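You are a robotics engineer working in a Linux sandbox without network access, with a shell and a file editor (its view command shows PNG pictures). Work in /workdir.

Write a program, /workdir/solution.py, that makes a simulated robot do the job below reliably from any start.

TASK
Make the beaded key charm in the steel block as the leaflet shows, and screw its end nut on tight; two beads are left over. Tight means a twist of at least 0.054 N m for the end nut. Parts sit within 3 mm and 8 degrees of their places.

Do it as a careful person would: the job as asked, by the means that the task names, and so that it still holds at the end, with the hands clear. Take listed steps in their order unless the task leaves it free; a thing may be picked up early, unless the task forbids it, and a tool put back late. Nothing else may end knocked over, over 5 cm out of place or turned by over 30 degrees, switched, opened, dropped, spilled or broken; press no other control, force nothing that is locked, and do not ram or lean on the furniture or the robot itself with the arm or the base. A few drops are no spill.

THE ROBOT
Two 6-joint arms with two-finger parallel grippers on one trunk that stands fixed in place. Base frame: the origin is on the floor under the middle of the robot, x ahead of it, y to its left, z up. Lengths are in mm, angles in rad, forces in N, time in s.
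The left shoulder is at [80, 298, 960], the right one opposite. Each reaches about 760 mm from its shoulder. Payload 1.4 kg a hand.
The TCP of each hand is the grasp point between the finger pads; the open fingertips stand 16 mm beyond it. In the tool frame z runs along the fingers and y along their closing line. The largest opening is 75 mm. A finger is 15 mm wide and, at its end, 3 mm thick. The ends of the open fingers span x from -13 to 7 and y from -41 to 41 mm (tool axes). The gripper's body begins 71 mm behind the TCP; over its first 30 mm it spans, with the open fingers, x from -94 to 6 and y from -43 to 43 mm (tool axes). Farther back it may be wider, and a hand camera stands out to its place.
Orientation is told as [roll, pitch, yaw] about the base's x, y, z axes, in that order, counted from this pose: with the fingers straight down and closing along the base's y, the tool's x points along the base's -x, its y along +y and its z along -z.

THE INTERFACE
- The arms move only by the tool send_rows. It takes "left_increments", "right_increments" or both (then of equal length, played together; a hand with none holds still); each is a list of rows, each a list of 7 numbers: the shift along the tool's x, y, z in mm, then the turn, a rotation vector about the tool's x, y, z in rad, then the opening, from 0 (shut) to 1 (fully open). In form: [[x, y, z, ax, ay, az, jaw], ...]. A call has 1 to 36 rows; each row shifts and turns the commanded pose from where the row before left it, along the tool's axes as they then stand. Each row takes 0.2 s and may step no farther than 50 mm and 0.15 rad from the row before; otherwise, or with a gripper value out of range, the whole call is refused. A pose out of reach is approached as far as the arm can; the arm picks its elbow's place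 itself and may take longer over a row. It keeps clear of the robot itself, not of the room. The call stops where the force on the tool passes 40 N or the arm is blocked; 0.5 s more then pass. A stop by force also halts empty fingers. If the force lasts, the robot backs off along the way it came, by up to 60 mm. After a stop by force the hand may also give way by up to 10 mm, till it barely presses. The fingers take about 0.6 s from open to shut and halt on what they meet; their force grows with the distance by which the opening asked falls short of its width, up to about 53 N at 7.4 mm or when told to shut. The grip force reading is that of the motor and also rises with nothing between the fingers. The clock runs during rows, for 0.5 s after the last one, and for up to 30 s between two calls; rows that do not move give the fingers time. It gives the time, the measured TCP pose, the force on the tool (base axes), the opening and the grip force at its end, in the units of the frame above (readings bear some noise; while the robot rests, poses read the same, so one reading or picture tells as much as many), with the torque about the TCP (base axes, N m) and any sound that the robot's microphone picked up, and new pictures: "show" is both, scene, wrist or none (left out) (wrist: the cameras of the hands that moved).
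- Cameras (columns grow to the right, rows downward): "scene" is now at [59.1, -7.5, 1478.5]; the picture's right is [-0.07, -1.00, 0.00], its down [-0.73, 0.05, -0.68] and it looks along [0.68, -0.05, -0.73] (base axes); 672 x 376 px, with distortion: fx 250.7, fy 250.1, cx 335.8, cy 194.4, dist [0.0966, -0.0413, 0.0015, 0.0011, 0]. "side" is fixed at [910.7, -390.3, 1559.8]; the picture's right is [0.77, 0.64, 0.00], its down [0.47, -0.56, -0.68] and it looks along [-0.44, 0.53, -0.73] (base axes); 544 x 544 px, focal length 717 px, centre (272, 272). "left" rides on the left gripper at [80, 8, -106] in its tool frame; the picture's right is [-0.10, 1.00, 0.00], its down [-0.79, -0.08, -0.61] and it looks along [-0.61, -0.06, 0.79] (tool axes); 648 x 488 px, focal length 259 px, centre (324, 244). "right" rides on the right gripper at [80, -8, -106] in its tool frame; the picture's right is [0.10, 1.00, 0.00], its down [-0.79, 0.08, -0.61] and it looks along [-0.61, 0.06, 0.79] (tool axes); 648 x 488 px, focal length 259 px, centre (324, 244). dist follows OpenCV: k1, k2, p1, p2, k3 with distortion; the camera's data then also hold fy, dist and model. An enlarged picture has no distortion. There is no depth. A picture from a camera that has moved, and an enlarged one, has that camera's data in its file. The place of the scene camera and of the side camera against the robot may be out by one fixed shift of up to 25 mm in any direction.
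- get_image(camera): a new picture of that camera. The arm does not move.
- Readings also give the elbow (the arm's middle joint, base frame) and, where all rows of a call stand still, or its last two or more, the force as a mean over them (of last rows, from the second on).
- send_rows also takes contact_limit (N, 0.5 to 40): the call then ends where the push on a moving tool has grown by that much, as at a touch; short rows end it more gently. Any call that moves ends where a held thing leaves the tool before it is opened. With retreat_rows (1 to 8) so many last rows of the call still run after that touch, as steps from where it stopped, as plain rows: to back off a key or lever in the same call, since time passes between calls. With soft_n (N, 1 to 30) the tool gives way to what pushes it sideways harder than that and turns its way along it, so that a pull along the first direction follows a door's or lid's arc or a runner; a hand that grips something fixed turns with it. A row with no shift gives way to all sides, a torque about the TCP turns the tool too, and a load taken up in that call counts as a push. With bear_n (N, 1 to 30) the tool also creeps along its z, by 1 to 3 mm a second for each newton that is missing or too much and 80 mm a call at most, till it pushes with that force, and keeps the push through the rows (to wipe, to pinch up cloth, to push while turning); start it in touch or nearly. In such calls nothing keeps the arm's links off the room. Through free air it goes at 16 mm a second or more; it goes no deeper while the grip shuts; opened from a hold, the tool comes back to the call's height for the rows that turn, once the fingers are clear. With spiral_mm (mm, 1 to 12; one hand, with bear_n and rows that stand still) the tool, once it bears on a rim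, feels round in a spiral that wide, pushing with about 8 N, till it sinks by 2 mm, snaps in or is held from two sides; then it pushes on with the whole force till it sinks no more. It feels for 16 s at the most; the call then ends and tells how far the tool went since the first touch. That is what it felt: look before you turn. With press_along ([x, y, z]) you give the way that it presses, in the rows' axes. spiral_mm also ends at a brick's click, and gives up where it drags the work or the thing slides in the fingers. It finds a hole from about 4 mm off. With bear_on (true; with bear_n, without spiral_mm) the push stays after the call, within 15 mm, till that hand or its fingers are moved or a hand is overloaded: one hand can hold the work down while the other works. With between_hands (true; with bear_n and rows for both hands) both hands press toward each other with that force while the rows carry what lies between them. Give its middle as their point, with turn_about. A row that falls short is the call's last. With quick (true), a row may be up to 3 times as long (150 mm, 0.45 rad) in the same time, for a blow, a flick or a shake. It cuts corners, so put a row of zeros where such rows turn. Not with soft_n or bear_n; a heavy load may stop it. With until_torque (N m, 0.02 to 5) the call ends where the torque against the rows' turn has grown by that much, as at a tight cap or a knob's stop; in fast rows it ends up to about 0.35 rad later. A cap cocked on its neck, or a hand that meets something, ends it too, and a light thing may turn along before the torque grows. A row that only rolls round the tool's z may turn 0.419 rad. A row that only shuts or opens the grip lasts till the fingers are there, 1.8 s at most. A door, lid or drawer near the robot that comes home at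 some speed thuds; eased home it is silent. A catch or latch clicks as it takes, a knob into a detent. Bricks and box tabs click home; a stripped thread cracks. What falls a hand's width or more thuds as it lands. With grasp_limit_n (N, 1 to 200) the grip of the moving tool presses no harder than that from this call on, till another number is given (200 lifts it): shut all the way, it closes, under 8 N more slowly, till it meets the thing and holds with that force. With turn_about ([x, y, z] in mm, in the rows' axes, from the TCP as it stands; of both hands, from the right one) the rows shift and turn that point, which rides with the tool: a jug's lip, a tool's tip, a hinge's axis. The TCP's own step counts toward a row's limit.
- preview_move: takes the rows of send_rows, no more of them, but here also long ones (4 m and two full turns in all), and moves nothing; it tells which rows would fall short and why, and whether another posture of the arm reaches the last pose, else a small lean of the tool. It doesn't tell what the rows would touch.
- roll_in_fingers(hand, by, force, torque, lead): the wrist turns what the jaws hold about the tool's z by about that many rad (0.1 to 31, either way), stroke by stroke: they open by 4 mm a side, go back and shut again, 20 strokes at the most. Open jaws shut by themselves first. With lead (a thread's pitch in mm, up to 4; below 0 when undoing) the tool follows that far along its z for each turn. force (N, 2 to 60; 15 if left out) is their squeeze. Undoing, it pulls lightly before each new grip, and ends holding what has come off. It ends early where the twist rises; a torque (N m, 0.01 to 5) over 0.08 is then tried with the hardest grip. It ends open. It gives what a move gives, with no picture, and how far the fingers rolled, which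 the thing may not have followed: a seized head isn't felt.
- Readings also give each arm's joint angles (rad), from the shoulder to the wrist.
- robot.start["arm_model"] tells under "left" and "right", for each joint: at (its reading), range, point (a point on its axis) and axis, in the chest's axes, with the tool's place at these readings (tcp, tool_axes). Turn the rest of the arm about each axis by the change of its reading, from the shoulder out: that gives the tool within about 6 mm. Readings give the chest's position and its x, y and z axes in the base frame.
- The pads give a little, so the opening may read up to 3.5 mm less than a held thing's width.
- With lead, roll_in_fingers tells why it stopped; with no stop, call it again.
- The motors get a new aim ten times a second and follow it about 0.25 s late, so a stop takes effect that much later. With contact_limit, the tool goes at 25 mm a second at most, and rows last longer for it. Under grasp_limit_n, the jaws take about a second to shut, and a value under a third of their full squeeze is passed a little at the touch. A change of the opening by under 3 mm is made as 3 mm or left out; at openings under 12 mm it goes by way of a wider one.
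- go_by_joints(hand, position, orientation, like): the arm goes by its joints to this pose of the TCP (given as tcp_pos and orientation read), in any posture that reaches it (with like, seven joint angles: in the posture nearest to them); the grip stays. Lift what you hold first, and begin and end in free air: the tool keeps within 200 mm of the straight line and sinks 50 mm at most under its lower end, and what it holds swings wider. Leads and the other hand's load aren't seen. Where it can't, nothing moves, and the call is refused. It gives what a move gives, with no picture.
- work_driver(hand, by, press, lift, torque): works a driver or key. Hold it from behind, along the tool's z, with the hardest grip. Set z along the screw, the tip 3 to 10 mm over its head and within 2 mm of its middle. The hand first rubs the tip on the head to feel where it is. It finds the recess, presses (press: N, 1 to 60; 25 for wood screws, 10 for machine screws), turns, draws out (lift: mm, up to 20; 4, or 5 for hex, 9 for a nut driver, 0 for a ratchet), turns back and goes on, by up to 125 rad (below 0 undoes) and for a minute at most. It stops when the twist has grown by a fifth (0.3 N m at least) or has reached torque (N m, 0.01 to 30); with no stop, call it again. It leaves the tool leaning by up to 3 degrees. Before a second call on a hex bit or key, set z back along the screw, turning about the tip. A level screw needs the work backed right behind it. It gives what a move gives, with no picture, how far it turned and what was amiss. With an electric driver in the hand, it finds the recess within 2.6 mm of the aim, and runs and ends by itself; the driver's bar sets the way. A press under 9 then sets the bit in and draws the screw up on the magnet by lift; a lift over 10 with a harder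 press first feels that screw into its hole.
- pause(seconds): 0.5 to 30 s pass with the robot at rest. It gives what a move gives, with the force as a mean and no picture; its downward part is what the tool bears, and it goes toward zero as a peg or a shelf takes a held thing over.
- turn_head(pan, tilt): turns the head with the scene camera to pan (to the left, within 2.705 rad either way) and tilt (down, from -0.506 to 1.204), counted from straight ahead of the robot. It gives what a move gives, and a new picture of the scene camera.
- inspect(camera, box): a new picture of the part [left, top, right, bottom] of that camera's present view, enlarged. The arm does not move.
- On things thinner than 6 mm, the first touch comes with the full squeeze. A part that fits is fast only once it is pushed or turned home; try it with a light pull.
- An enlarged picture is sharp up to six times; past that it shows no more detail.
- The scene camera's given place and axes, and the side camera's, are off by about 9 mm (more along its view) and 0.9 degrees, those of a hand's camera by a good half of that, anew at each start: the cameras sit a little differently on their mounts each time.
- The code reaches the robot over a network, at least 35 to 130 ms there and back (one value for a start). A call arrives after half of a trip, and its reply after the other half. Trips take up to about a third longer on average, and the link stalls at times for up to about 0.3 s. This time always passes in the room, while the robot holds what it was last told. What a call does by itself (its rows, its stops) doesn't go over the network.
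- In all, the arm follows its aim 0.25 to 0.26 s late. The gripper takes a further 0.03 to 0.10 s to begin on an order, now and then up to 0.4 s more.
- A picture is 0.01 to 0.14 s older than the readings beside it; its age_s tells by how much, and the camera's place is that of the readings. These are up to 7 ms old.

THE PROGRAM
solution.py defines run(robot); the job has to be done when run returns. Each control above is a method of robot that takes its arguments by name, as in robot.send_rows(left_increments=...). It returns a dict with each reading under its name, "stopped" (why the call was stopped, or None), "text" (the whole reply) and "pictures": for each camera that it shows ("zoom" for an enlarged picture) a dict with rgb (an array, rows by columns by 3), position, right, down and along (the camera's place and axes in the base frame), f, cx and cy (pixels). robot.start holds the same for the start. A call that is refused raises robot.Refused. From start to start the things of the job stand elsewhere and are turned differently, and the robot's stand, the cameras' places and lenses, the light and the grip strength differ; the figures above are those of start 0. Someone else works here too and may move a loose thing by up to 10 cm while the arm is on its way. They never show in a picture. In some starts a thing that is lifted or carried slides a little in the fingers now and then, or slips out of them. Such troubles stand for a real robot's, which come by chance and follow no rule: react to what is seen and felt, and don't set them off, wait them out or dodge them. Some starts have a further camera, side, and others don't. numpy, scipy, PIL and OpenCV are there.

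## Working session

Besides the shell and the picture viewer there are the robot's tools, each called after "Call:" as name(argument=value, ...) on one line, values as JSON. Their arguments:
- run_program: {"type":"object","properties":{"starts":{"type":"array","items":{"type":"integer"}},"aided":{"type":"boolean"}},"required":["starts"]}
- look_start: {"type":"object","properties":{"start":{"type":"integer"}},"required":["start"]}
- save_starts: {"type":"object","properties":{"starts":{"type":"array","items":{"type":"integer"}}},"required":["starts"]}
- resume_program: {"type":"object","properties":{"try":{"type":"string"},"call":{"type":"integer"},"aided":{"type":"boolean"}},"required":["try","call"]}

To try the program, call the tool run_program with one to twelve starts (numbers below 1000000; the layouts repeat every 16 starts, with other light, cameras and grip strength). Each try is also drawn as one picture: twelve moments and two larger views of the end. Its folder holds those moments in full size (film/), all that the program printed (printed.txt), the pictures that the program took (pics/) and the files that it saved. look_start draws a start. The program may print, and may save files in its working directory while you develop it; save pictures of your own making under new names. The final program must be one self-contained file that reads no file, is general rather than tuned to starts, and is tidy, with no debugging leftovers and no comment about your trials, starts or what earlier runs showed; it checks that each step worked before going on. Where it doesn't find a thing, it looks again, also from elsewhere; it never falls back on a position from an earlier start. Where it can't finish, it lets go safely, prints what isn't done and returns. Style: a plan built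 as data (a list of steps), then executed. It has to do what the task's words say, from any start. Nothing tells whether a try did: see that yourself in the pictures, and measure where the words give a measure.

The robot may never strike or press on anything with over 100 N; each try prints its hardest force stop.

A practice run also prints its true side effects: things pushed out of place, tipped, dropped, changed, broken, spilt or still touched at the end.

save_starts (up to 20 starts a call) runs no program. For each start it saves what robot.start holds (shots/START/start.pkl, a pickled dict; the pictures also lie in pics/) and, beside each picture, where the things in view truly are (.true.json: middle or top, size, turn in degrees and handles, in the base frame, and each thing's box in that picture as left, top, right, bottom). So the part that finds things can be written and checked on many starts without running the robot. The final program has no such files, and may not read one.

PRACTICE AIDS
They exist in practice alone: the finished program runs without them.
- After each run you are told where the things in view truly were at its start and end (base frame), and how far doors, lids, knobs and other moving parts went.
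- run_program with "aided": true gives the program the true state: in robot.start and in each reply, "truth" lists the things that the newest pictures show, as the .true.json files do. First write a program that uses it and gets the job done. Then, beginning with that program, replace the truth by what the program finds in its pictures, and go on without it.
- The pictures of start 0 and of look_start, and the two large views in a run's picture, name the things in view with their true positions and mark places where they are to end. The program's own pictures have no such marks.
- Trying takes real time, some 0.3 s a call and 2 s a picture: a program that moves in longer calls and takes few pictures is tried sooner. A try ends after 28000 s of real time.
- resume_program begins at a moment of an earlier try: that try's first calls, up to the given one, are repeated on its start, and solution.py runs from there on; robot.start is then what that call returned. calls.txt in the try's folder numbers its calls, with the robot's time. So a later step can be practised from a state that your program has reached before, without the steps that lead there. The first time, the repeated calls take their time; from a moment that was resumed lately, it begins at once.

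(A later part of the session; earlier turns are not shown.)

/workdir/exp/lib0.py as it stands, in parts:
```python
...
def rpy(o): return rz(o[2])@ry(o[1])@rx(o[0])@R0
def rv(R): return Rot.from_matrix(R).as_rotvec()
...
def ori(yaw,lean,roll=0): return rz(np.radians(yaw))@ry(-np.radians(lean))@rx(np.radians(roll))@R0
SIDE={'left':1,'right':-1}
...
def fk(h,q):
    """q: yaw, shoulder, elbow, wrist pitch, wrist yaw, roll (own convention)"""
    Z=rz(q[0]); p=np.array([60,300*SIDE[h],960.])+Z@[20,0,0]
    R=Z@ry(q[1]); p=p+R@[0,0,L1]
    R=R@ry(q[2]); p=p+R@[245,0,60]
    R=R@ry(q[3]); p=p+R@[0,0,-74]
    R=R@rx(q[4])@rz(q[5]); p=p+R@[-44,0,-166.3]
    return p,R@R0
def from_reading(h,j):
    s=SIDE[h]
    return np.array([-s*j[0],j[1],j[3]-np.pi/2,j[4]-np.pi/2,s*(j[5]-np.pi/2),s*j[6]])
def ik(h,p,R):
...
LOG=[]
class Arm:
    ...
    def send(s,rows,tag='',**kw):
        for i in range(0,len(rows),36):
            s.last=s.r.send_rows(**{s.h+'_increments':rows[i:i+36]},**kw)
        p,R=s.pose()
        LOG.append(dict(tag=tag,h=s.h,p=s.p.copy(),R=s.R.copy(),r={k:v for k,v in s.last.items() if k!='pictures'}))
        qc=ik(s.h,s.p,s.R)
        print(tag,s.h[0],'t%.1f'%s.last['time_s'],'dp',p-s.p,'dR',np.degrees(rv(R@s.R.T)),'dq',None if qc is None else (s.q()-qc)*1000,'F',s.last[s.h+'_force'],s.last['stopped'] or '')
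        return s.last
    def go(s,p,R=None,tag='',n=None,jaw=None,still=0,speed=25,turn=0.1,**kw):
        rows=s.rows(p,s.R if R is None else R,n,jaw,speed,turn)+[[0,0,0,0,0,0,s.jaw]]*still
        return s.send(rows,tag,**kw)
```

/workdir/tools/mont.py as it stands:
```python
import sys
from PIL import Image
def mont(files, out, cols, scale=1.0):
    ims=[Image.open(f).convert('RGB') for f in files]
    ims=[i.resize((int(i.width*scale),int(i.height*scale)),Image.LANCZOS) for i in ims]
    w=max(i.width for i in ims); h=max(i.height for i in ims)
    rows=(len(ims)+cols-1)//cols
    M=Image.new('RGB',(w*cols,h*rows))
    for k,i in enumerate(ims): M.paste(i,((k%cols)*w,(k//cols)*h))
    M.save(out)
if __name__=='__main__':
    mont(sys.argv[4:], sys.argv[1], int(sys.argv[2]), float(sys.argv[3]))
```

Call:
run_program(starts=[0])

```text
start 0: the program ran to its end; ended at 54 s after 59 calls; force stops 0; side effects: none; picture: runs/003_start0/film.png
truly, at the start (base frame, mm): charm bar middle [527.0, -72.0, 810.0], turned -90.0 degrees; brass spacer bead middle [572.0, 245.0, 745.0], turned -70.0 degrees; round birch bead middle [424.0, 258.0, 755.0], turned -161.0 degrees; teal faceted bead middle [459.0, -79.0, 754.0], turned 12.0 degrees; white disc bead middle [484.0, 171.0, 751.0], turned 65.0 degrees; round red bead middle [590.0, 339.0, 748.0], turned 45.0 degrees; walnut barrel bead middle [449.0, 294.0, 756.0], turned -85.0 degrees; brass spacer bead middle [504.0, -184.0, 751.0], turned -23.0 degrees; end nut middle [527.0, -29.0, 747.0], turned 108.0 degrees; bead board middle [484.0, 245.0, 743.0], turned -85.0 degrees; round blue bead middle [524.0, 196.0, 754.0], turned -85.0 degrees; slotted steel block middle [512.0,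 68.0, 754.0], turned -90.0 degrees; yellow faceted bead middle [462.0, -114.0, 753.0], turned -90.0 degrees; bar board middle [492.0, -112.0, 748.0], turned -90.0 degrees
truly, at the end (base frame, mm): charm bar middle [527.0, -72.0, 810.0], turned -90.0 degrees; brass spacer bead middle [572.0, 245.0, 745.0], turned -70.0 degrees; round birch bead middle [424.0, 258.0, 755.0], turned -161.0 degrees; teal faceted bead middle [459.0, -79.0, 754.0], turned 12.0 degrees; white disc bead middle [484.0, 171.0, 751.0], turned 65.0 degrees; round red bead middle [590.0, 339.0, 748.0], turned 45.0 degrees; walnut barrel bead middle [449.0, 294.0, 756.0], turned -85.0 degrees; brass spacer bead middle [504.0, -184.0, 751.0], turned -23.0 degrees; end nut middle [527.0, -29.0, 747.0], turned 108.0 degrees; slotted steel block middle [512.0, 68.0, 754.0], turned -90.0 degrees; yellow faceted bead middle [462.0, -114.0, 753.0], turned -90.0 degrees; bar board middle [492.0, -112.0, 748.0], turned -90.0 degrees; round blue bead middle [524.0, 196.0, 754.0], turned -85.0 degrees; bead board middle [484.0, 245.0, 743.0], turned -85.0 degrees; leaflet middle [811.0, 38.0, 873.0], turned -100.0 degrees
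 2.36  2.32 -2.17  2.76 -0.94  1.42] F [-0.1, 0.3, -0.4] 
step2-1 l t35.7 dp [0.1 0.5 0.4] dR [-0.02  0.23  0.12] dq [ 2.36  1.56 -5.24  6.6  -0.94  1.42] F [0.2, -0.5, 0.5] 
step2-1 l t36.5 dp [0.3 0.6 1.4] dR [-0.06  0.12  0.12] dq [ 2.36  0.79 -8.31  8.43 -0.94  1.42] F [1.1, 0.8, 0.8] 
step2-1 l t37.2 dp [-0.8  0.6  0.2] dR [0.02 0.34 0.18] dq [ 1.36  0.01 -2.35  7.26 -0.94  1.42] F [-4.3, 2.9, 0.1] 
step2-1 l t38.0 dp [-0.7  0.5  1.5] dR [-0.02  0.23  0.12] dq [ 1.36 -1.79 -3.39  9.1  -0.94  1.42] F [7.4, -1.8, 2.7] 
step2-1 l t38.8 dp [-1.1  0.7  0. ] dR [-0.02  0.23  0.12] dq [ 1.36 -1.61  0.6   3.93 -0.94  1.42] F [1.5, 0.2, 1.7] 
big0+1 l t40.2 dp [-0.2 -0.1  1.6] dR [ 0.02 -0.52  0.41] dq [-0.84 -7.79  8.55 -8.81  5.65  5.9 ] F [-4.2, 1.7, -1.4] 
big0-1 l t41.6 dp [ 0.2  1.9 -2.5] dR [-0.03  0.66  0.03] dq [ 6.36  9.39 -4.4   7.93 -6.94 -1.58] F [6.2, -1.3, 0.9] 
big1+1 l t43.0 dp [ 0.1  1.1 -2.6] dR [0.26 0.43 0.35] dq [ 0.65  8.3  -2.98  4.18  4.88  4.28] F [3.0, -1.4, 0.6] 
big1-1 l t44.4 dp [ 0.5 -0.1  0.8] dR [-0.34 -0.21  0.15] dq [ 2.36 -4.61  3.6  -6.07 -4.94  1.42] F [-3.7, 2.8, -1.1] 
big2+1 l t45.7 dp [ 0.4  0.5 -3.4] dR [-0.2   0.47  0.09] dq [ 4.36  7.79  2.79 -1.67 -6.94 -0.58] F [-1.2, 1.1, -1.9] 
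big2-1 l t47.1 dp [-0.3 -0.5  3.6] dR [-0.39 -0.07  0.03] dq [ 1.36 -6.61 -4.4   7.93 -4.94  3.42] F [-0.3, 0.7, 1.9] 
real 45.594852447509766
face l t49.5 dp [1.6 1.3 2.5] dR [ 0.06 -0.21  0.81] dq [ 0.27 -5.1  -2.65  2.45 11.78  8.46] F [1.2, 0.9, 0.2] 
face r t53.9 dp [-1.4 -3.  -0.2] dR [-0.28  0.18 -0.47] dq [-5.75 -7.65  8.47  2.35 -3.26 -2.19] F [-0.9, 0.6, -0.3] 
time_s: 53.9
left_tcp_pos: [431.5, 41.3, 932.3]
left_orientation: [0.005, -0.787, -0.862]
left_force: [-0.1, -0.1, 0.9]
left_mean force: [0.69, 0.09, 0.6]
left_moment: [0.01, 0.02, 0.01]
left_opening: 22.2
left_finger_force: 0.1
left_joint angles: [0.552, 0.227, 0.0, 1.918, 0.232, 1.358, -0.222]
left_elbow: [127.9, 257.9, 1216.8]
right_tcp_pos: [398.6, -93.0, 929.8]
right_orientation: [0.003, -0.78, 1.386]
right_force: [-0.9, 0.6, -0.3]
right_mean force: [-2.44, -0.5, 0.4]
right_moment: [-0.03, 0.04, -0.03]
right_opening: 75.0
right_finger_force: 0.0
right_joint angles: [0.361, 0.195, 0.0, 1.915, 0.559, 0.923, -0.864]
right_elbow: [126.3, -274.9, 1218.8]
right joints allow a turn about the tool's z of: [2.967, -1.047]
chest position: [-0.0, -0.2, 959.9]
chest axes: [[1.0, 0.0, 0.0], [0.0, 1.0, 0.0], [0.0, 0.0, 1.0]]
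head pan, tilt: [-0.072, 0.822]
real 2.8874428272247314
```

```bash
cd /workdir; d=$(ls -d runs/* | tail -1); ls $d $d/pics; cat $d/printed.txt
```

```text
runs/003_start0:
calls.txt
film
film.png
log.pkl
pics
printed.txt
solution.py

runs/003_start0/pics:
000_left.json
000_left.png
000_right.json
000_right.png
000_scene.json
000_scene.png
000_side.json
000_side.png
065_right.json
065_right.png
065_scene.json
065_scene.png
066_left.json
066_left.png
067_zoom.json
067_zoom.png
068_zoom.json
068_zoom.png
[-0.2  -0.02  0.14] [-0. -0.  0.] [-0.  0. -0.  0.  0. -0.]
[0.52 0.12 0.11] [-0. -0. -0.] [-0. -0.  0.  0.  0.  0.]
still l t0.8 dp [0.1 0.2 0. ] dR [ 0.   -0.11  0.11] dq [ 0.64 -2.49  2.33 -1.63  0.7   0.38] F [0.2, 0.1, -0.3] 
still l t1.6 dp [0.1 0.2 0. ] dR [ 0.   -0.11  0.11] dq [ 0.64 -2.49  2.33 -1.63  0.7   0.38] F [0.3, 0.7, 0.0] 
still l t2.4 dp [0.1 0.2 0. ] dR [ 0.   -0.11  0.11] dq [ 0.64 -2.49  2.33 -1.63  0.7   0.38] F [-0.3, 1.2, 0.2] 
time_s: 2.4
left_tcp_pos: [356.0, 262.6, 964.3]
left_orientation: [0.009, -0.024, 0.003]
left_force: [-0.3, 1.2, 0.2]
left_mean force: [0.06, -0.13, -0.14]
left_moment: [-0.03, -0.04, 0.01]
left_opening: 75.0
left_finger_force: 0.0
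left_joint angles: [0.115, 0.246, 0.0, 1.606, 1.267, 1.583, 0.117]
left_elbow: [144.0, 289.9, 1216.1]
right_tcp_pos: [291.4, -413.8, 1001.3]
right_orientation: [-0.019, 0.012, 0.0]
right_force: [0.2, 0.4, 0.2]
right_mean force: [0.09, -0.55, 0.33]
right_moment: [-0.04, 0.0, 0.01]
right_opening: 75.0
right_finger_force: 0.2
right_joint angles: [-0.379, 0.105, 0.0, 1.632, 1.408, 1.592, -0.379]
right_elbow: [104.0, -318.2, 1222.8]
left joints allow a turn about the tool's z of: [2.269, -1.92]
chest position: [-0.0, -0.2, 959.9]
chest axes: [[1.0, 0.0, 0.0], [0.0, 1.0, 0.0], [0.0, 0.0, 1.0]]
head pan, tilt: [-0.072, 0.822]
far l t4.3 dp [-1.   1.4  2.4] dR [-0.34 -0.21  0.43] dq [ 4.36 -9.61  5.6   0.93 -0.94  5.42] F [-0.3, 0.2, 2.8] 
still l t5.1 dp [-1.   1.4  2. ] dR [-0.25 -0.12  0.46] dq [ 2.36 -9.61  5.6   0.93 -0.94  5.42] F [-3.5, 1.1, -0.7] 
still l t5.9 dp [-1.   1.4  2.1] dR [-0.25 -0.12  0.46] dq [ 2.36 -9.61  5.6   0.93 -0.94  5.42] F [-0.9, 0.2, -0.2] 
step0+1 l t6.7 dp [-2.   1.6  1.1] dR [-0.21 -0.01  0.46] dq [  3.4  -10.06  10.03  -0.05  -0.46   6.26] F [-1.8, 1.4, -0.6] 
step0+1 l t7.5 dp [-2.1  1.5  0.6] dR [-0.15  0.03  0.49] dq [ 2.43 -9.51 11.48 -1.03  0.02  7.09] F [-2.4, 1.3, -0.5] 
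step0+1 l t8.3 dp [-1.   0.8  0.8] dR [-0.25 -0.12  0.46] dq [ 1.48 -5.97  6.94 -2.03  0.5   7.92] F [-6.8, 3.7, -2.5] 
step0+1 l t9.0 dp [0.2 1.3 0.9] dR [-0.34 -0.21  0.55] dq [ 4.53 -4.43  4.42 -3.04  0.97  8.74] F [0.6, -0.5, 0.7] 
step0+1 l t9.8 dp [-0.5  0.7  1.1] dR [-0.29 -0.22  0.4 ] dq [ 1.58 -5.9   6.92 -4.07  1.45  7.56] F [-2.7, 0.2, -0.4] 
step0+1 l t10.6 dp [0.7 0.2 0.9] dR [-0.33 -0.33  0.4 ] dq [ 2.64 -3.37  2.43 -5.11  1.92  6.38] F [-6.5, 2.1, -2.1] 
step0+1 l t11.4 dp [-0.4  0.   1.1] dR [-0.24 -0.37  0.46] dq [-0.3  -7.84  6.96 -8.16  2.39  7.19] F [-2.4, 1.0, 0.0] 
step0-1 l t12.2 dp [ 0.5 -0.1  1.3] dR [-0.24 -0.37  0.46] dq [ 0.64 -4.37  2.43 -5.11  1.92  6.38] F [-1.1, 0.7, -0.5] 
step0-1 l t12.9 dp [ 1.5 -0.4  1.2] dR [-0.24 -0.37  0.35] dq [-0.42 -0.9  -2.08 -4.07  1.45  5.56] F [0.4, -0.2, 0.0] 
step0-1 l t13.7 dp [ 1.6 -0.4  0.4] dR [-0.16 -0.15  0.35] dq [ 0.53  2.57 -2.58 -3.04  0.97  4.74] F [1.2, -1.3, 0.6] 
step0-1 l t14.5 dp [ 1.  -0.2 -0.8] dR [-0.1   0.01  0.23] dq [-0.52  4.03 -2.06 -2.03  1.5   3.92] F [1.2, -0.4, 0.2] 
step0-1 l t15.3 dp [ 1.4 -0.2 -1.1] dR [-0.06  0.12  0.23] dq [ 0.43  7.49 -4.52 -1.03  1.02  3.09] F [4.9, -1.9, -0.1] 
step0-1 l t16.1 dp [ 0.   1.1 -2.2] dR [0.02 0.34 0.23] dq [ 1.4   5.94  1.03 -0.05 -0.46  2.26] F [1.7, -0.2, -0.3] 
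step0-1 l t16.9 dp [ 1.   1.1 -2.3] dR [0.02 0.34 0.23] dq [ 4.36  9.39 -3.4   0.93 -0.94  1.42] F [1.1, 0.0, 0.5] 
step1+1 l t17.6 dp [ 0.6  2.  -2.7] dR [-0.06  0.42  0.41] dq [ 5.86  6.73 -1.12  1.33 -1.69  1.59] F [-3.8, 1.1, -1.9] 
step1+1 l t18.4 dp [ 0.3  0.3 -2.7] dR [0.03 0.39 0.35] dq [ 1.35  8.06 -2.82  1.72  1.56  5.76] F [2.4, -0.5, 1.2] 
step1+1 l t19.2 dp [ 0.3  0.1 -2.1] dR [-0.    0.28  0.35] dq [ 0.84  8.38 -4.51  2.1   2.82  5.94] F [2.1, -1.8, -0.8] 
step1+1 l t20.0 dp [ 0.4 -0.5 -2.2] dR [0.13 0.36 0.4 ] dq [-0.68  9.68 -6.18  2.48  4.08  7.12] F [2.3, -1.4, 1.1] 
step1+1 l t20.8 dp [ 0.9 -0.5 -2. ] dR [0.13 0.36 0.4 ] dq [-1.21 10.98 -5.84  2.85  3.34  7.31] F [1.8, -1.2, -0.2] 
step1+1 l t21.6 dp [ 1.3  0.  -2.1] dR [0.24 0.38 0.46] dq [ 0.27 12.27 -7.49  3.21  4.6   5.5 ] F [1.9, -1.4, 0.7] 
step1+1 l t22.4 dp [ 0.   0.2 -2.5] dR [0.24 0.38 0.46] dq [-1.27  7.55 -2.12  3.57  5.87  6.69] F [2.0, -1.6, 0.3] 
step1-1 l t23.1 dp [-0.2  0.7 -2.6] dR [0.24 0.38 0.35] dq [ 0.27  6.27 -0.49  3.21  4.6   4.5 ] F [1.4, -1.4, 1.0] 
step1-1 l t23.9 dp [ 0.   2.  -2.3] dR [0.24 0.38 0.46] dq [3.79 3.98 1.16 2.85 1.34 2.31] F [5.6, -3.8, 0.5] 
step1-1 l t24.7 dp [-0.4  1.4 -1.9] dR [0.22 0.32 0.23] dq [1.32 3.68 2.82 0.48 2.08 1.12] F [2.7, -0.3, 0.3] 
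step1-1 l t25.5 dp [-0.4  1.9 -2. ] dR [0.22 0.32 0.23] dq [1.84 2.38 2.49 2.1  2.82 0.94] F [-1.4, 2.3, -0.5] 
step1-1 l t26.3 dp [-0.7  1.8 -2.1] dR [0.13 0.36 0.18] dq [ 3.35  1.06  4.18 -0.28  1.56  0.76] F [-0.7, 0.9, -1.0] 
step1-1 l t27.1 dp [-0.6  1.2 -0.8] dR [0.07 0.19 0.18] dq [ 1.86 -0.27  1.88  1.33  0.31  0.59] F [-1.0, 1.2, -2.0] 
step1-1 l t27.9 dp [ 0.1  2.1 -0.3] dR [-0.06  0.12  0.12] dq [ 4.36 -1.61  2.6   0.93 -0.94 -0.58] F [-1.9, 0.0, -1.1] 
step2+1 l t28.6 dp [-0.3  1.2 -1. ] dR [-0.06  0.12  0.12] dq [ 2.36 -0.79  3.61 -0.9  -0.94 -0.58] F [-1.0, 1.2, -0.6] 
step2+1 l t29.4 dp [-0.4  1.1 -1.5] dR [-0.06  0.12  0.12] dq [ 2.36  0.01  4.65 -1.74 -0.94 -0.58] F [-0.7, 0.2, -0.6] 
step2+1 l t30.2 dp [ 0.2  0.9 -1. ] dR [-0.08  0.07  0.18] dq [ 2.36  0.79  2.69 -3.57 -0.94 -0.58] F [-0.6, 1.2, -0.9] 
step2+1 l t31.0 dp [ 0.1  0.9 -1.9] dR [-0.08  0.07  0.18] dq [ 2.36  1.56  5.76 -5.4  -0.94 -0.58] F [-0.6, 0.3, -0.4] 
step2+1 l t31.8 dp [ 0.   0.7 -2. ] dR [-0.06  0.12  0.12] dq [ 2.36  2.32  4.83 -6.24 -0.94 -0.58] F [0.0, 0.1, -0.5] 
step2+1 l t32.6 dp [-0.1  0.7 -2.6] dR [-0.02  0.23  0.12] dq [ 2.36  3.06  6.93 -6.07 -0.94 -0.58] F [-0.9, -0.2, -2.3] 
step2+1 l t33.3 dp [-0.3  0.9 -3. ] dR [-0.02  0.23  0.12] dq [ 2.36  3.79  6.04 -4.91 -0.94 -0.58] F [-0.4, 0.6, -0.6] 
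step2-1 l t34.1 dp [ 0.3  1.  -1.5] dR [-0.02  0.23  0.12] dq [ 4.36  3.06  0.93 -1.07 -0.94 -0.58] F [-0.9, 0.0, -0.2] 
step2-1 l t34.9 dp [ 0.1  0.6 -0.5] dR [-0.02  0.23  0.12] dq [ 2.36  2.32 -2.17  2.76 -0.94  1.42] F [-0.1, 0.3, -0.4] 
step2-1 l t35.7 dp [0.1 0.5 0.4] dR [-0.02  0.23  0.12] dq [ 2.36  1.56 -5.24  6.6  -0.94  1.42] F [0.2, -0.5, 0.5] 
step2-1 l t36.5 dp [0.3 0.6 1.4] dR [-0.06  0.12  0.12] dq [ 2.36  0.79 -8.31  8.43 -0.94  1.42] F [1.1, 0.8, 0.8] 
step2-1 l t37.2 dp [-0.8  0.6  0.2] dR [0.02 0.34 0.18] dq [ 1.36  0.01 -2.35  7.26 -0.94  1.42] F [-4.3, 2.9, 0.1] 
step2-1 l t38.0 dp [-0.7  0.5  1.5] dR [-0.02  0.23  0.12] dq [ 1.36 -1.79 -3.39  9.1  -0.94  1.42] F [7.4, -1.8, 2.7] 
step2-1 l t38.8 dp [-1.1  0.7  0. ] dR [-0.02  0.23  0.12] dq [ 1.36 -1.61  0.6   3.93 -0.94  1.42] F [1.5, 0.2, 1.7] 
big0+1 l t40.2 dp [-0.2 -0.1  1.6] dR [ 0.02 -0.52  0.41] dq [-0.84 -7.79  8.55 -8.81  5.65  5.9 ] F [-4.2, 1.7, -1.4] 
big0-1 l t41.6 dp [ 0.2  1.9 -2.5] dR [-0.03  0.66  0.03] dq [ 6.36  9.39 -4.4   7.93 -6.94 -1.58] F [6.2, -1.3, 0.9] 
big1+1 l t43.0 dp [ 0.1  1.1 -2.6] dR [0.26 0.43 0.35] dq [ 0.65  8.3  -2.98  4.18  4.88  4.28] F [3.0, -1.4, 0.6] 
big1-1 l t44.4 dp [ 0.5 -0.1  0.8] dR [-0.34 -0.21  0.15] dq [ 2.36 -4.61  3.6  -6.07 -4.94  1.42] F [-3.7, 2.8, -1.1] 
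big2+1 l t45.7 dp [ 0.4  0.5 -3.4] dR [-0.2   0.47  0.09] dq [ 4.36  7.79  2.79 -1.67 -6.94 -0.58] F [-1.2, 1.1, -1.9] 
big2-1 l t47.1 dp [-0.3 -0.5  3.6] dR [-0.39 -0.07  0.03] dq [ 1.36 -6.61 -4.4   7.93 -4.94  3.42] F [-0.3, 0.7, 1.9] 
real 45.594852447509766
face l t49.5 dp [1.6 1.3 2.5] dR [ 0.06 -0.21  0.81] dq [ 0.27 -5.1  -2.65  2.45 11.78  8.46] F [1.2, 0.9, 0.2] 
face r t53.9 dp [-1.4 -3.  -0.2] dR [-0.28  0.18 -0.47] dq [-5.75 -7.65  8.47  2.35 -3.26 -2.19] F [-0.9, 0.6, -0.3] 
time_s: 53.9
left_tcp_pos: [431.5, 41.3, 932.3]
left_orientation: [0.005, -0.787, -0.862]
left_force: [-0.1, -0.1, 0.9]
left_mean force: [0.69, 0.09, 0.6]
left_moment: [0.01, 0.02, 0.01]
left_opening: 22.2
left_finger_force: 0.1
left_joint angles: [0.552, 0.227, 0.0, 1.918, 0.232, 1.358, -0.222]
left_elbow: [127.9, 257.9, 1216.8]
right_tcp_pos: [398.6, -93.0, 929.8]
right_orientation: [0.003, -0.78, 1.386]
right_force: [-0.9, 0.6, -0.3]
right_mean force: [-2.44, -0.5, 0.4]
right_moment: [-0.03, 0.04, -0.03]
right_opening: 75.0
right_finger_force: 0.0
right_joint angles: [0.361, 0.195, 0.0, 1.915, 0.559, 0.923, -0.864]
right_elbow: [126.3, -274.9, 1218.8]
right joints allow a turn about the tool's z of: [2.967, -1.047]
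chest position: [-0.0, -0.2, 959.9]
chest axes: [[1.0, 0.0, 0.0], [0.0, 1.0, 0.0], [0.0, 0.0, 1.0]]
head pan, tilt: [-0.072, 0.822]
real 2.8874428272247314
```

```bash
cd /workdir; P=runs/003_start0/pics; python3 tools/mont.py view/a.png 3 1 $P/065_right.png $P/066_left.png $P/065_scene.png $P/067_zoom.png $P/068_zoom.png
```

```text
(no output)
```

View /workdir/view/a.png

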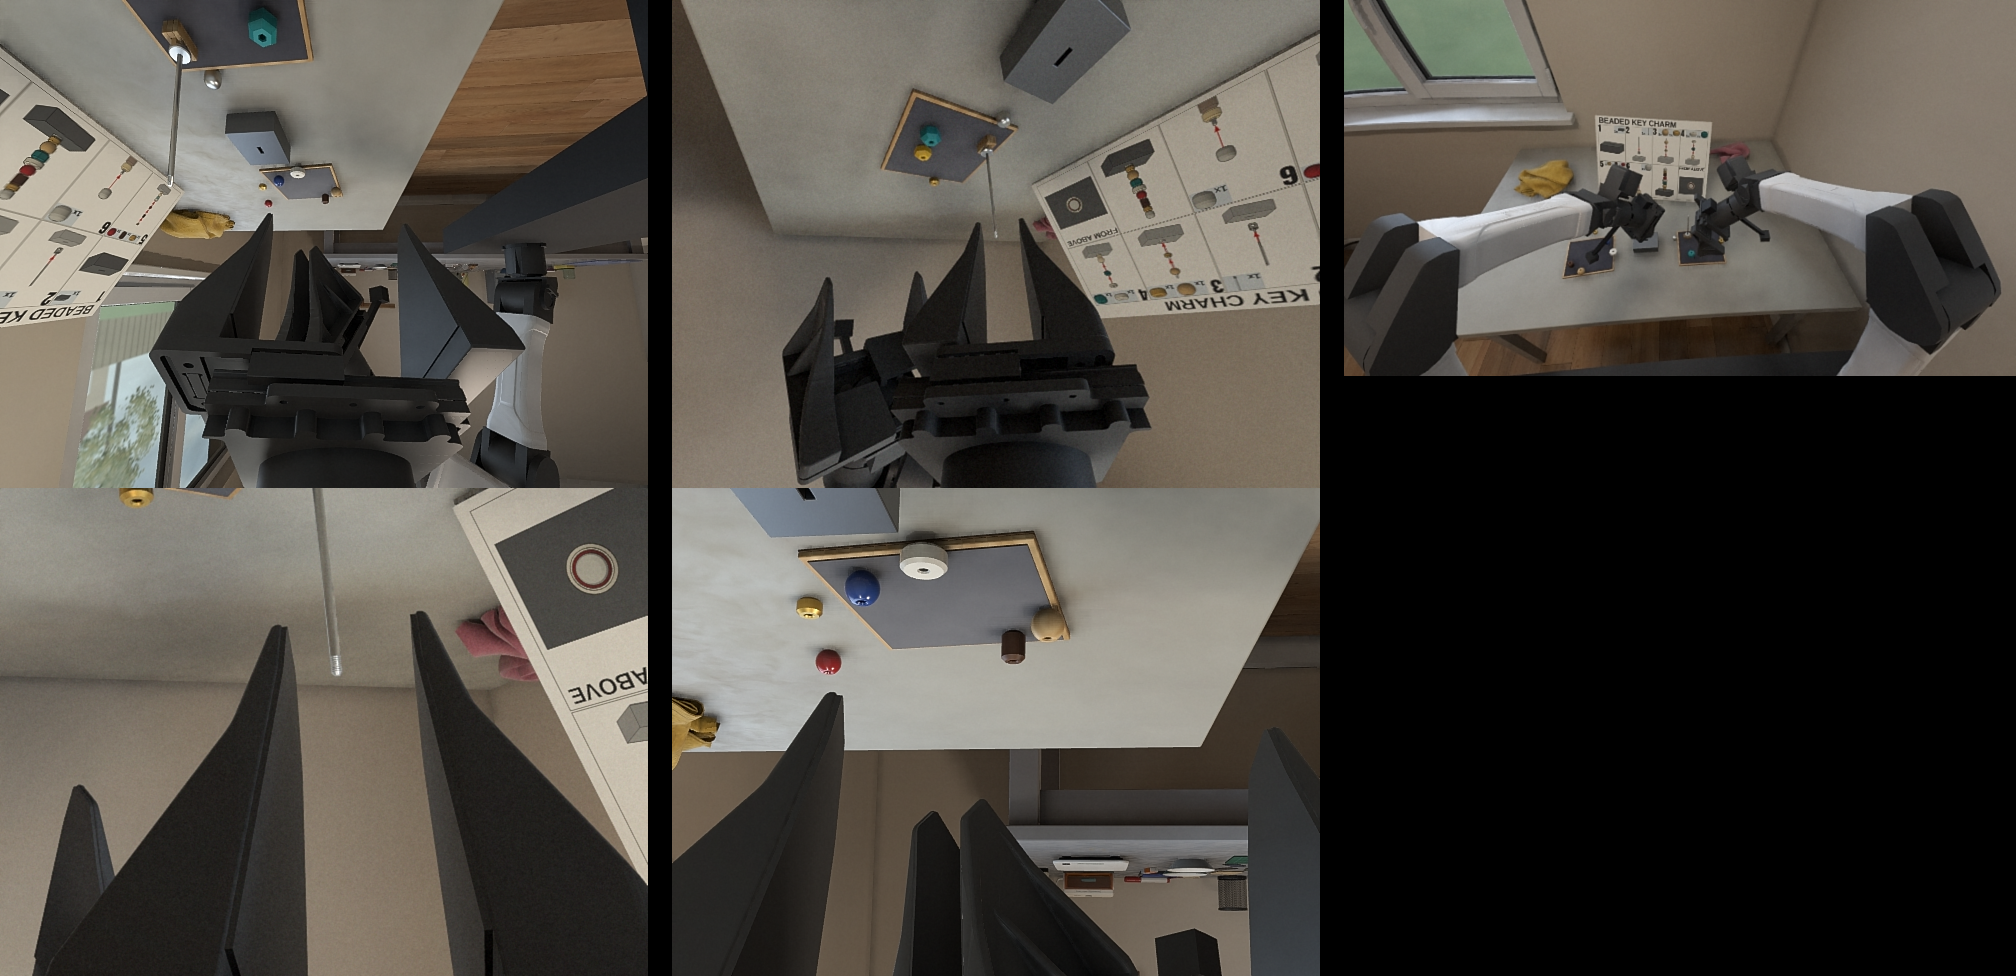

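```bash
cd /workdir; cat >> exp/lib0.py <<'EOF'
LO=np.array([-2.5,-1.5,-1.5,-1.5,-1.5,-2.0]);HI=np.array([2.5,2.0,1.25,0.0-0.04,1.5,2.0])
HI[3]=1.536-np.pi/2; LO[3]=-1.536-np.pi/2
def okq(q,m=0.04): return q is not None and (q>LO+m).all() and (q<HI-m*np.array([1,1,1,0,1,1])).all()
def jgo(a,p,R,tag='',jaw=None,still=1,**kw):
    q0=ik(a.h,a.p,a.R);q1=ik(a.h,np.array(p,float),R)
    n=int(max(np.abs(q1-q0).max()/0.06,np.linalg.norm(p-a.p)/25,np.linalg.norm(rv(a.R.T@R))/0.08))+1
    rows=[]
    for i in range(1,n+1):
        rows+=a.rows(*fk(a.h,q0+(q1-q0)*i/n),jaw=jaw,speed=45,turn=0.14)
    return a.send(rows+[[0,0,0,0,0,0,a.jaw]]*still,tag,**kw)
def keep(r):
    LOG[-1].setdefault('pics',[]).extend(r['pictures'].items())
PARK={'left':([260,440,1000],ori(0,0)),'right':([260,-440,1000],ori(0,0))}
EOF
python3 - <<'EOF'
exec(open('exp/lib0.py').read())
# check joint conventions / limits against readings
for h,j,p,o in (('left',[0.552, 0.227, 0.0, 1.918, 0.232, 1.358, -0.222],[431.5, 41.3, 932.3],[0.005, -0.787, -0.862]),('right',[0.361, 0.195, 0.0, 1.915, 0.559, 0.923, -0.864],[398.6, -93.0, 929.8],[0.003, -0.78, 1.386])):
    print(from_reading(h,j), ik(h,np.array(p),rpy(o)), fk(h,from_reading(h,j))[0]-p)
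for z in (750,800,890):
  print('z',z)
  for lean in (-40,-30,-20,-10,0,10,20,30,40,45,50,60,70,90):
    out=[]
    for yaw in (0,30,60,90,110):
        ds=[d for d in range(150,800,2) if okq(ik('left',np.array([60+d,300,z]),ori(yaw,lean)))]
        out.append((min(ds),max(ds)) if ds else None)
    print(lean,out)
EOF
```

```text
[-0.55  0.23  0.35 -1.34 -0.21 -0.22] [-0.55  0.23  0.35 -1.34 -0.21 -0.22] [-0.17 -0.12  0.33]
[ 0.36  0.2   0.34 -1.01  0.65  0.86] [ 0.36  0.19  0.34 -1.01  0.65  0.86] [ 0.24 -0.33 -0.06]
z 750
-40 [(150, 308), (150, 330), (150, 396), (150, 498), (150, 572)]
-30 [(150, 358), (150, 378), (150, 432), (150, 512), (150, 570)]
-20 [(150, 406), (150, 422), (150, 462), (150, 522), (174, 566)]
-10 [(150, 450), (150, 460), (150, 488), (150, 528), (182, 558)]
0 [(150, 490), (150, 496), (150, 510), (166, 532), (182, 548)]
10 [(168, 532), (170, 532), (170, 534), (170, 534), (172, 534)]
20 [(212, 576), (206, 570), (190, 554), (166, 534), None]
30 [(254, 616), (242, 606), (202, 574), (152, 528), None]
40 [(294, 656), (274, 640), (208, 592), (234, 522), None]
45 [(312, 674), (290, 656), (208, 600), (300, 516), None]
50 [(328, 690), (302, 670), (202, 608), (376, 510), None]
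60 [(352, 718), (322, 696), (182, 622), None, None]
70 [(428, 738), (354, 714), (228, 638), None, None]
90 [(592, 748), (562, 720), (484, 646), None, None]
z 800
-40 [(150, 290), (150, 312), (150, 384), (150, 498), (150, 574)]
-30 [(150, 342), (150, 362), (150, 424), (150, 510), (150, 570)]
-20 [(150, 394), (150, 410), (150, 456), (150, 518), (160, 562)]
-10 [(150, 442), (150, 454), (150, 482), (150, 524), (164, 554)]
0 [(150, 484), (150, 490), (150, 506), (150, 528), (160, 542)]
10 [(150, 526), (150, 526), (150, 528), (150, 528), (150, 528)]
20 [(192, 570), (186, 564), (168, 548), (150, 528), None]
30 [(240, 612), (224, 602), (182, 568), (150, 524), None]
40 [(286, 654), (262, 636), (190, 588), (234, 516), None]
45 [(308, 672), (282, 654), (190, 596), (300, 510), None]
50 [(328, 690), (298, 670), (184, 606), (376, 502), None]
60 [(360, 722), (328, 698), (182, 622), None, None]
70 [(380, 744), (348, 720), (228, 640), None, None]
90 [(572, 762), (542, 734), (462, 662), None, None]
z 890
-40 [(150, 220), (150, 242), (150, 324), (150, 474), (150, 562)]
-30 [(150, 278), (150, 300), (150, 374), (150, 486), (150, 554)]
-20 [(150, 342), (150, 360), (150, 414), (150, 494), (150, 544)]
-10 [(150, 402), (150, 414), (150, 450), (150, 498), (150, 532)]
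0 [(150, 458), (150, 464), (150, 478), (150, 500), (150, 516)]
10 [(150, 504), (150, 504), (150, 504), (150, 500), (150, 494)]
20 [(150, 546), (150, 542), (150, 526), (150, 498), None]
30 [(150, 592), (150, 580), (150, 546), (150, 492), None]
40 [(198, 636), (150, 618), (150, 568), (234, 480), None]
45 [(240, 658), (186, 638), (150, 578), (300, 470), None]
50 [(274, 678), (226, 656), (150, 588), (376, 458), None]
60 [(332, 714), (288, 690), (182, 610), None, None]
70 [(376, 744), (336, 718), (228, 634), None, None]
90 [(494, 774), (462, 746), (412, 674), None, None]
```

```bash
cd /workdir; cat > exp/e2.py <<'EOF'
def run(robot):
    rng=np.random.default_rng(1)
    A={h:Arm(robot,h) for h in SIDE}
    for h in A: jgo(A[h],np.array(PARK[h][0]),PARK[h][1],'park')
    for h in A:
        a=A[h]; k=0
        while k<22:
            tgt=np.array([500,68+SIDE[h]*rng.uniform(0,100),750.])
            p=np.array([rng.uniform(330,560),68+SIDE[h]*rng.uniform(-60,260),rng.uniform(830 if h=='left' else 925,980)])
            if p[1]<90 and p[2]<925: continue
            R=ori(rng.uniform(-110,110),rng.uniform(-15,50),rng.uniform(-15,15))
            if not okq(ik(h,p,R),0.1): continue
            c=p+R@[80,0,-106]
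            if c[2]<880: continue
            d=R.T@(tgt-c); zc=d@[-.61,0,.79]; u=d[1]/zc; v=d@[-.79,0,-.61]/zc
            if zc<50 or abs(u)>0.8 or not -0.8<v<-0.25: continue
            k+=1
            if min(a.p[2],p[2])<925 : jgo(a,np.array([a.p[0],a.p[1],max(a.p[2],925)]),a.R,'up') if okq(ik(h,np.array([a.p[0],a.p[1],max(a.p[2],925)]),a.R)) else None
            keep(jgo(a,p,R,'cal',still=2,show='wrist'))
            if k%6==0:
                keep(a.go(p+[0,0,12],tag='cal',still=2,show='wrist'))
                keep(a.go(p,tag='cal',still=2,show='wrist'))
        jgo(a,np.array(PARK[h][0]),PARK[h][1],'park')
    L,Rr=A['left'],A['right']
    # fingers seen from the other hand
    jgo(L,np.array([400,60,900.]),ori(0,0),'show',jaw=0.5)
    keep(jgo(Rr,np.array([400,-60,920.]),ori(90,50),'look',still=2,show='wrist'))
    keep(robot.inspect(camera='right',box=[260,130,410,280]))
    keep(jgo(L,np.array([400,60,900.]),ori(-90,0),'show',still=2,show='wrist'))
    keep(robot.inspect(camera='right',box=[260,130,410,280]))
    for jaw in (0,0.1,0.3,0.6,1):
        L.go(L.p,jaw=jaw,still=4,tag='jaw')
        keep(robot.inspect(camera='left',box=[230,170,420,280]))
    pickle.dump(LOG,open('log.pkl','wb'))
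EOF
cat exp/lib0.py exp/e2.py > solution.py
```

```text
(no output)
```

Call:
run_program(starts=[0,16,32])

```text
start 0: the program ran to its end; ended at 288 s after 96 calls; force stops 0; side effects: none; picture: runs/004_start0/film.png
truly, at the start (base frame, mm): charm bar middle [527.0, -72.0, 810.0], turned -90.0 degrees; brass spacer bead middle [572.0, 245.0, 745.0], turned -70.0 degrees; round birch bead middle [424.0, 258.0, 755.0], turned -161.0 degrees; teal faceted bead middle [459.0, -79.0, 754.0], turned 12.0 degrees; white disc bead middle [484.0, 171.0, 751.0], turned 65.0 degrees; round red bead middle [590.0, 339.0, 748.0], turned 45.0 degrees; walnut barrel bead middle [449.0, 294.0, 756.0], turned -85.0 degrees; brass spacer bead middle [504.0, -184.0, 751.0], turned -23.0 degrees; end nut middle [527.0, -29.0, 747.0], turned 108.0 degrees; bead board middle [484.0, 245.0, 743.0], turned -85.0 degrees; round blue bead middle [524.0, 196.0, 754.0], turned -85.0 degrees; slotted steel block middle [512.0, 68.0, 754.0], turned -90.0 degrees; yellow faceted bead middle [462.0, -114.0, 753.0], turned -90.0 degrees; bar board middle [492.0, -112.0, 748.0], turned -90.0 degrees
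truly, at the end (base frame, mm): charm bar middle [527.0, -72.0, 810.0], turned -90.0 degrees; brass spacer bead middle [572.0, 245.0, 745.0], turned -70.0 degrees; round birch bead middle [424.0, 258.0, 755.0], turned -161.0 degrees; teal faceted bead middle [459.0, -79.0, 754.0], turned 12.0 degrees; white disc bead middle [484.0, 171.0, 751.0], turned 65.0 degrees; round red bead middle [590.0, 339.0, 748.0], turned 45.0 degrees; walnut barrel bead middle [449.0, 294.0, 756.0], turned -85.0 degrees; brass spacer bead middle [504.0, -184.0, 751.0], turned -23.0 degrees; end nut middle [527.0, -29.0, 747.0], turned 108.0 degrees; yellow faceted bead middle [462.0, -114.0, 753.0], turned -90.0 degrees; slotted steel block middle [512.0, 68.0, 754.0], turned -90.0 degrees; bar board middle [492.0, -112.0, 748.0], turned -90.0 degrees; round blue bead middle [524.0, 196.0, 754.0], turned -85.0 degrees; bead board middle [484.0, 245.0, 743.0], turned -85.0 degrees; leaflet middle [811.0, 38.0, 873.0], turned -100.0 degrees
0.39 -0.59  0.67] dR [ 0.47 -0.24 -0.34] dq [-2.94 -7.75  7.81 -8.44  2.01 -5.47] F [-0.2, -0.8, -0.4] 
cal r t211.8 dp [-0.95  0.6   1.11] dR [-0.35 -0.5  -0.3 ] dq [  5.63 -12.59  14.31 -14.79  -9.39  -9.73] F [-2.2, -0.1, -1.4] 
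cal r t221.8 dp [-0.61 -0.93 -1.27] dR [-0.18  0.3   0.09] dq [0.48 1.85 3.06 2.2  0.15 0.3 ] F [0.2, -1.0, -1.0] 
cal r t226.2 dp [ 0.14  0.05 -1.23] dR [-0.55  0.26 -0.55] dq [  5.16   8.56  -8.15   9.64 -12.99  -8.63] F [0.7, 1.3, 0.5] 
cal r t230.9 dp [ 1.65 -0.73  2.03] dR [ 0.19 -0.48 -0.63] dq [-1.56 -8.05  4.84 -6.5  -5.03 -7.51] F [-1.3, -1.7, -2.3] 
cal r t233.9 dp [-0.85  0.01 -2.45] dR [-0.85  0.39 -0.49] dq [  5.74   9.37  -3.85   7.46 -11.28 -11.13] F [1.8, 0.8, 0.8] 
cal r t235.1 dp [-0.45  0.91 -2.75] dR [-0.49  0.08 -0.13] dq [ 5.74  6.81  1.49 -2.32 -8.28 -6.13] F [4.9, 2.7, 1.5] 
cal r t236.3 dp [-0.65 -0.49 -1.85] dR [-0.67  0.23 -0.23] dq [ 2.74  7.37 -3.85  7.46 -8.28 -4.13] F [1.8, 1.4, 0.9] 
cal r t240.1 dp [-1.46  0.7  -0.74] dR [-0.27  0.51  0.29] dq [ 3.14  5.96 -5.37 11.21  3.18  1.3 ] F [1.2, 1.1, 0.2] 
cal r t244.7 dp [-0.45 -0.49  1.49] dR [ 0.4  -0.07  0.05] dq [ -2.06 -10.66  12.07  -7.2    4.07   2.77] F [-0.6, -2.1, -0.9] 
cal r t247.3 dp [-0.38 -0.32  1.49] dR [ 0.58  0.13 -0.01] dq [ -2.3  -15.01  18.95 -12.31   5.44   1.69] F [-2.5, -6.1, -2.5] 
cal r t257.7 dp [-1.85 -0.66  0.36] dR [-0.43  0.5  -0.5 ] dq [  0.93  -0.04  -4.25  10.17  -6.89 -10.03] F [-2.5, -0.8, 0.2] 
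park r t262.5 dp [ 2.1  1.6 -1.1] dR [ 0.4  -0.29  0.29] dq [ 3.91  1.59 -0.2  -2.99  6.8   1.09] F [0.6, -1.3, 0.4] 
show l t266.9 dp [-2.7  0.2  2.8] dR [-0.69  0.29 -0.11] dq [  1.6  -14.79  15.23  -2.03 -13.8   -3.6 ] F [0.0, 1.4, 2.4] 
look r t272.3 dp [-0.9 -2.6  1.3] dR [-0.38  0.19 -0.4 ] dq [-3.84 -5.58 -1.23 14.23 -6.43 -0.18] F [-1.1, 0.1, 0.6] 
show l t278.2 dp [ 0.5  3.5 -2.1] dR [0.34 0.17 0.33] dq [ 6.89  1.47  7.87 -1.93  2.2  -1.1 ] F [-2.2, 1.9, -1.0] 
jaw l t280.1 dp [ 0.4  2.4 -1.4] dR [0.34 0.12 0.22] dq [ 2.89 -0.53  5.87 -1.93  3.2  -1.1 ] F [0.3, 0.8, -0.3] 
jaw l t281.9 dp [ 0.5  2.4 -1.4] dR [0.11 0.23 0.22] dq [ 4.89 -0.53  5.87 -1.93  0.2  -1.1 ] F [-0.7, 0.2, -0.1] 
jaw l t283.8 dp [0.8 1.7 0.3] dR [0.11 0.11 0.22] dq [ 4.89 -0.53 -1.13  1.07  0.2  -1.1 ] F [-2.1, 1.4, -1.3] 
jaw l t285.7 dp [1.  1.6 0.4] dR [0.11 0.   0.22] dq [ 4.89 -0.53 -1.13  1.07  0.2  -1.1 ] F [1.5, -0.5, 0.6] 
jaw l t287.6 dp [ 0.5  1.9 -0.1] dR [0.11 0.06 0.22] dq [ 4.89 -0.53  0.87  1.07  0.2  -1.1 ] F [2.1, -0.7, 0.7]

start 16: the program ran to its end; ended at 287 s after 96 calls; force stops 0; side effects: none; picture: runs/004_start16/film.png
truly, at the start (base frame, mm): charm bar middle [527.0, -72.0, 810.0], turned -90.0 degrees; brass spacer bead middle [572.0, 245.0, 745.0], turned -70.0 degrees; round birch bead middle [424.0, 258.0, 755.0], turned -161.0 degrees; teal faceted bead middle [459.0, -79.0, 754.0], turned 12.0 degrees; white disc bead middle [484.0, 171.0, 751.0], turned 65.0 degrees; round red bead middle [590.0, 339.0, 748.0], turned 45.0 degrees; walnut barrel bead middle [449.0, 294.0, 756.0], turned -85.0 degrees; brass spacer bead middle [504.0, -184.0, 751.0], turned -23.0 degrees; end nut middle [527.0, -29.0, 747.0],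 turned 108.0 degrees; bead board middle [484.0, 245.0, 743.0], turned -85.0 degrees; round blue bead middle [524.0, 196.0, 754.0], turned -85.0 degrees; slotted steel block middle [512.0, 68.0, 754.0], turned -90.0 degrees; yellow faceted bead middle [462.0, -114.0, 753.0], turned -90.0 degrees; bar board middle [492.0, -112.0, 748.0], turned -90.0 degrees
truly, at the end (base frame, mm): charm bar middle [527.0, -72.0, 810.0], turned -90.0 degrees; brass spacer bead middle [572.0, 245.0, 745.0], turned -70.0 degrees; round birch bead middle [424.0, 258.0, 755.0], turned -161.0 degrees; teal faceted bead middle [459.0, -79.0, 754.0], turned 12.0 degrees; white disc bead middle [484.0, 171.0, 751.0], turned 65.0 degrees; round red bead middle [590.0, 339.0, 748.0], turned 45.0 degrees; walnut barrel bead middle [449.0, 294.0, 756.0], turned -85.0 degrees; brass spacer bead middle [504.0, -184.0, 751.0], turned -23.0 degrees; end nut middle [527.0, -29.0, 747.0], turned 108.0 degrees; yellow faceted bead middle [462.0, -114.0, 753.0], turned -90.0 degrees; slotted steel block middle [512.0, 68.0, 754.0], turned -90.0 degrees; bar board middle [492.0, -112.0, 748.0], turned -90.0 degrees; round blue bead middle [524.0, 196.0, 754.0], turned -85.0 degrees; bead board middle [484.0, 245.0, 743.0], turned -85.0 degrees; leaflet middle [811.0, 38.0, 873.0], turned -100.0 degrees
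6 dp [ 0.19  0.11 -0.83] dR [ 0.28 -0.16 -0.27] dq [-0.94 -4.75  7.81 -8.44  0.01 -5.47] F [-1.7, -1.6, -0.8] 
cal r t211.4 dp [ 0.05 -0.6   0.31] dR [-0.14 -0.3  -0.22] dq [ 0.63 -5.59  9.31 -8.79 -4.39 -4.73] F [-2.5, 0.3, -0.1] 
cal r t221.5 dp [ 0.69 -1.53 -2.27] dR [-0.06  0.43 -0.01] dq [-5.52  1.85  5.06 -2.8   6.15  5.3 ] F [2.2, 0.4, 0.6] 
cal r t225.9 dp [-0.16  0.35 -2.13] dR [-0.42  0.19 -0.36] dq [  5.16   8.56  -4.15   4.64 -10.99  -7.63] F [0.7, 2.0, 0.0] 
cal r t230.7 dp [ 0.85 -0.53  0.73] dR [ 0.03 -0.24 -0.4 ] dq [-0.56 -3.05  2.84 -2.5  -5.03 -5.51] F [1.3, 0.7, 1.2] 
cal r t233.7 dp [-0.25 -0.29 -2.45] dR [-0.68  0.36 -0.42] dq [ 2.74  9.37 -4.85  7.46 -8.28 -6.13] F [1.3, 0.8, 1.0] 
cal r t234.8 dp [-0.45 -0.39 -3.15] dR [-0.72  0.26 -0.34] dq [ 2.74  6.81  1.49 -0.32 -8.28 -6.13] F [-0.7, 0.6, -1.2] 
cal r t236.0 dp [-1.05 -0.89 -1.95] dR [-0.73  0.38 -0.36] dq [ 2.74  7.37 -3.85  8.46 -8.28 -8.13] F [1.3, 1.3, 0.1] 
cal r t239.8 dp [-1.56  0.1   0.06] dR [-0.33  0.62  0.37] dq [ 3.14  3.96 -9.37 16.21  1.18  3.3 ] F [0.4, 0.8, 0.2] 
cal r t244.4 dp [ 1.05 -0.39  0.19] dR [ 0.36 -0.04  0.08] dq [-4.06 -3.66  7.07 -9.2   4.07  4.77] F [-1.5, -2.2, -1.6] 
cal r t247.0 dp [ 1.02 -0.02  0.89] dR [ 0.74 -0.24  0.1 ] dq [ -2.3  -18.01  30.95 -26.31   4.44   5.69] F [-0.4, -0.2, -0.4] 
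cal r t257.3 dp [-0.25  0.94  2.26] dR [-0.13 -0.21 -0.27] dq [ 2.93 -5.04  0.75 -1.83 -4.89 -8.03] F [-3.6, -0.6, -1.2] 
park r t262.1 dp [ 1.3 -0.6 -0.3] dR [0.23 0.   0.4 ] dq [ 0.91  7.59 -6.2   2.01  1.8   6.09] F [2.0, 0.2, 1.0] 
show l t266.5 dp [-1.9 -0.5  3.5] dR [-0.69  0.51  0.12] dq [  1.6   -5.79  -2.77   8.97 -15.8    0.4 ] F [-2.5, 2.4, -0.1] 
look r t271.9 dp [ 0.1 -1.3  1.2] dR [-0.5   0.   -0.62] dq [  1.16  -7.58   0.77   1.23 -11.43 -10.18] F [-1.0, -0.8, 0.5] 
show l t277.7 dp [ 1.5  2.2 -1.9] dR [0.17 0.17 0.62] dq [ 6.89  6.47 -2.13  1.07  0.2   3.9 ] F [2.9, -2.0, 0.5] 
jaw l t279.6 dp [1.6 1.6 0.1] dR [0.23 0.17 0.39] dq [  4.89   6.47 -11.13   8.07   0.2    1.9 ] F [-0.5, 1.8, -1.6] 
jaw l t281.4 dp [ 1.4  1.8 -0.4] dR [0.23 0.17 0.28] dq [ 4.89  6.47 -9.13  8.07  0.2   0.9 ] F [0.5, -1.9, 0.3] 
jaw l t283.4 dp [ 1.3  1.9 -1.2] dR [0.11 0.11 0.22] dq [ 4.89  2.47 -1.13  1.07  0.2  -1.1 ] F [1.2, -0.1, -0.8] 
jaw l t285.3 dp [ 1.2  1.4 -0.3] dR [0.11 0.11 0.22] dq [ 4.89  2.47 -4.13  3.07  0.2  -1.1 ] F [1.6, -1.6, 0.8] 
jaw l t287.1 dp [ 0.8  1.5 -0.3] dR [0.11 0.11 0.22] dq [ 4.89  2.47 -4.13  5.07  0.2  -1.1 ] F [-0.5, 0.3, -0.9]

start 32: the program crashed; ended at 0 s after 1 calls; force stops 0; side effects: none; picture: runs/004_start32/film.png
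truly, at the start (base frame, mm): charm bar middle [527.0, -72.0, 810.0], turned -90.0 degrees; brass spacer bead middle [572.0, 245.0, 745.0], turned -70.0 degrees; round birch bead middle [424.0, 258.0, 755.0], turned -161.0 degrees; teal faceted bead middle [459.0, -79.0, 754.0], turned 12.0 degrees; white disc bead middle [484.0, 171.0, 751.0], turned 65.0 degrees; round red bead middle [590.0, 339.0, 748.0], turned 45.0 degrees; walnut barrel bead middle [449.0, 294.0, 756.0], turned -85.0 degrees; brass spacer bead middle [504.0, -184.0, 751.0], turned -23.0 degrees; end nut middle [527.0, -29.0, 747.0], turned 108.0 degrees; bead board middle [484.0, 245.0, 743.0], turned -85.0 degrees; round blue bead middle [524.0, 196.0, 754.0], turned -85.0 degrees; slotted steel block middle [512.0, 68.0, 754.0], turned -90.0 degrees; yellow faceted bead middle [462.0, -114.0, 753.0], turned -90.0 degrees; bar board middle [492.0, -112.0, 748.0], turned -90.0 degrees
truly, at the end (base frame, mm): charm bar middle [527.0, -72.0, 810.0], turned -90.0 degrees; brass spacer bead middle [572.0, 245.0, 745.0], turned -70.0 degrees; round birch bead middle [424.0, 258.0, 755.0], turned -161.0 degrees; teal faceted bead middle [459.0, -79.0, 754.0], turned 12.0 degrees; white disc bead middle [484.0, 171.0, 751.0], turned 65.0 degrees; round red bead middle [590.0, 339.0, 748.0], turned 45.0 degrees; walnut barrel bead middle [449.0, 294.0, 756.0], turned -85.0 degrees; brass spacer bead middle [504.0, -184.0, 751.0], turned -23.0 degrees; end nut middle [527.0, -29.0, 747.0], turned 108.0 degrees; bead board middle [484.0, 245.0, 743.0], turned -85.0 degrees; round blue bead middle [524.0, 196.0, 754.0], turned -85.0 degrees; slotted steel block middle [512.0, 68.0, 754.0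], turned -90.0 degrees; yellow faceted bead middle [462.0, -114.0, 753.0], turned -90.0 degrees; bar board middle [492.0, -112.0, 748.0], turned -90.0 degrees
Traceback (most recent call last):
  File "solution.py", line 79, in run
    for h in A: jgo(A[h],np.array(PARK[h][0]),PARK[h][1],'park')
                ~~~^^^^^^^^^^^^^^^^^^^^^^^^^^^^^^^^^^^^^^^^^^^^^
  File "solution.py", line 72, in jgo
    return a.send(rows+[[0,0,0,0,0,0,a.jaw]]*still,tag,**kw)
           ~~~~~~^^^^^^^^^^^^^^^^^^^^^^^^^^^^^^^^^^^^^^^^^^^
  File "solution.py", line 54, in send
    s.last=s.r.send_rows(**{s.h+'_increments':rows[i:i+36]},**kw)
           ~~~~~~~~~~~~~^^^^^^^^^^^^^^^^^^^^^^^^^^^^^^^^^^^^^^^^^
Refused: 1.0013333333333332 is not a number from 0 to 1
```

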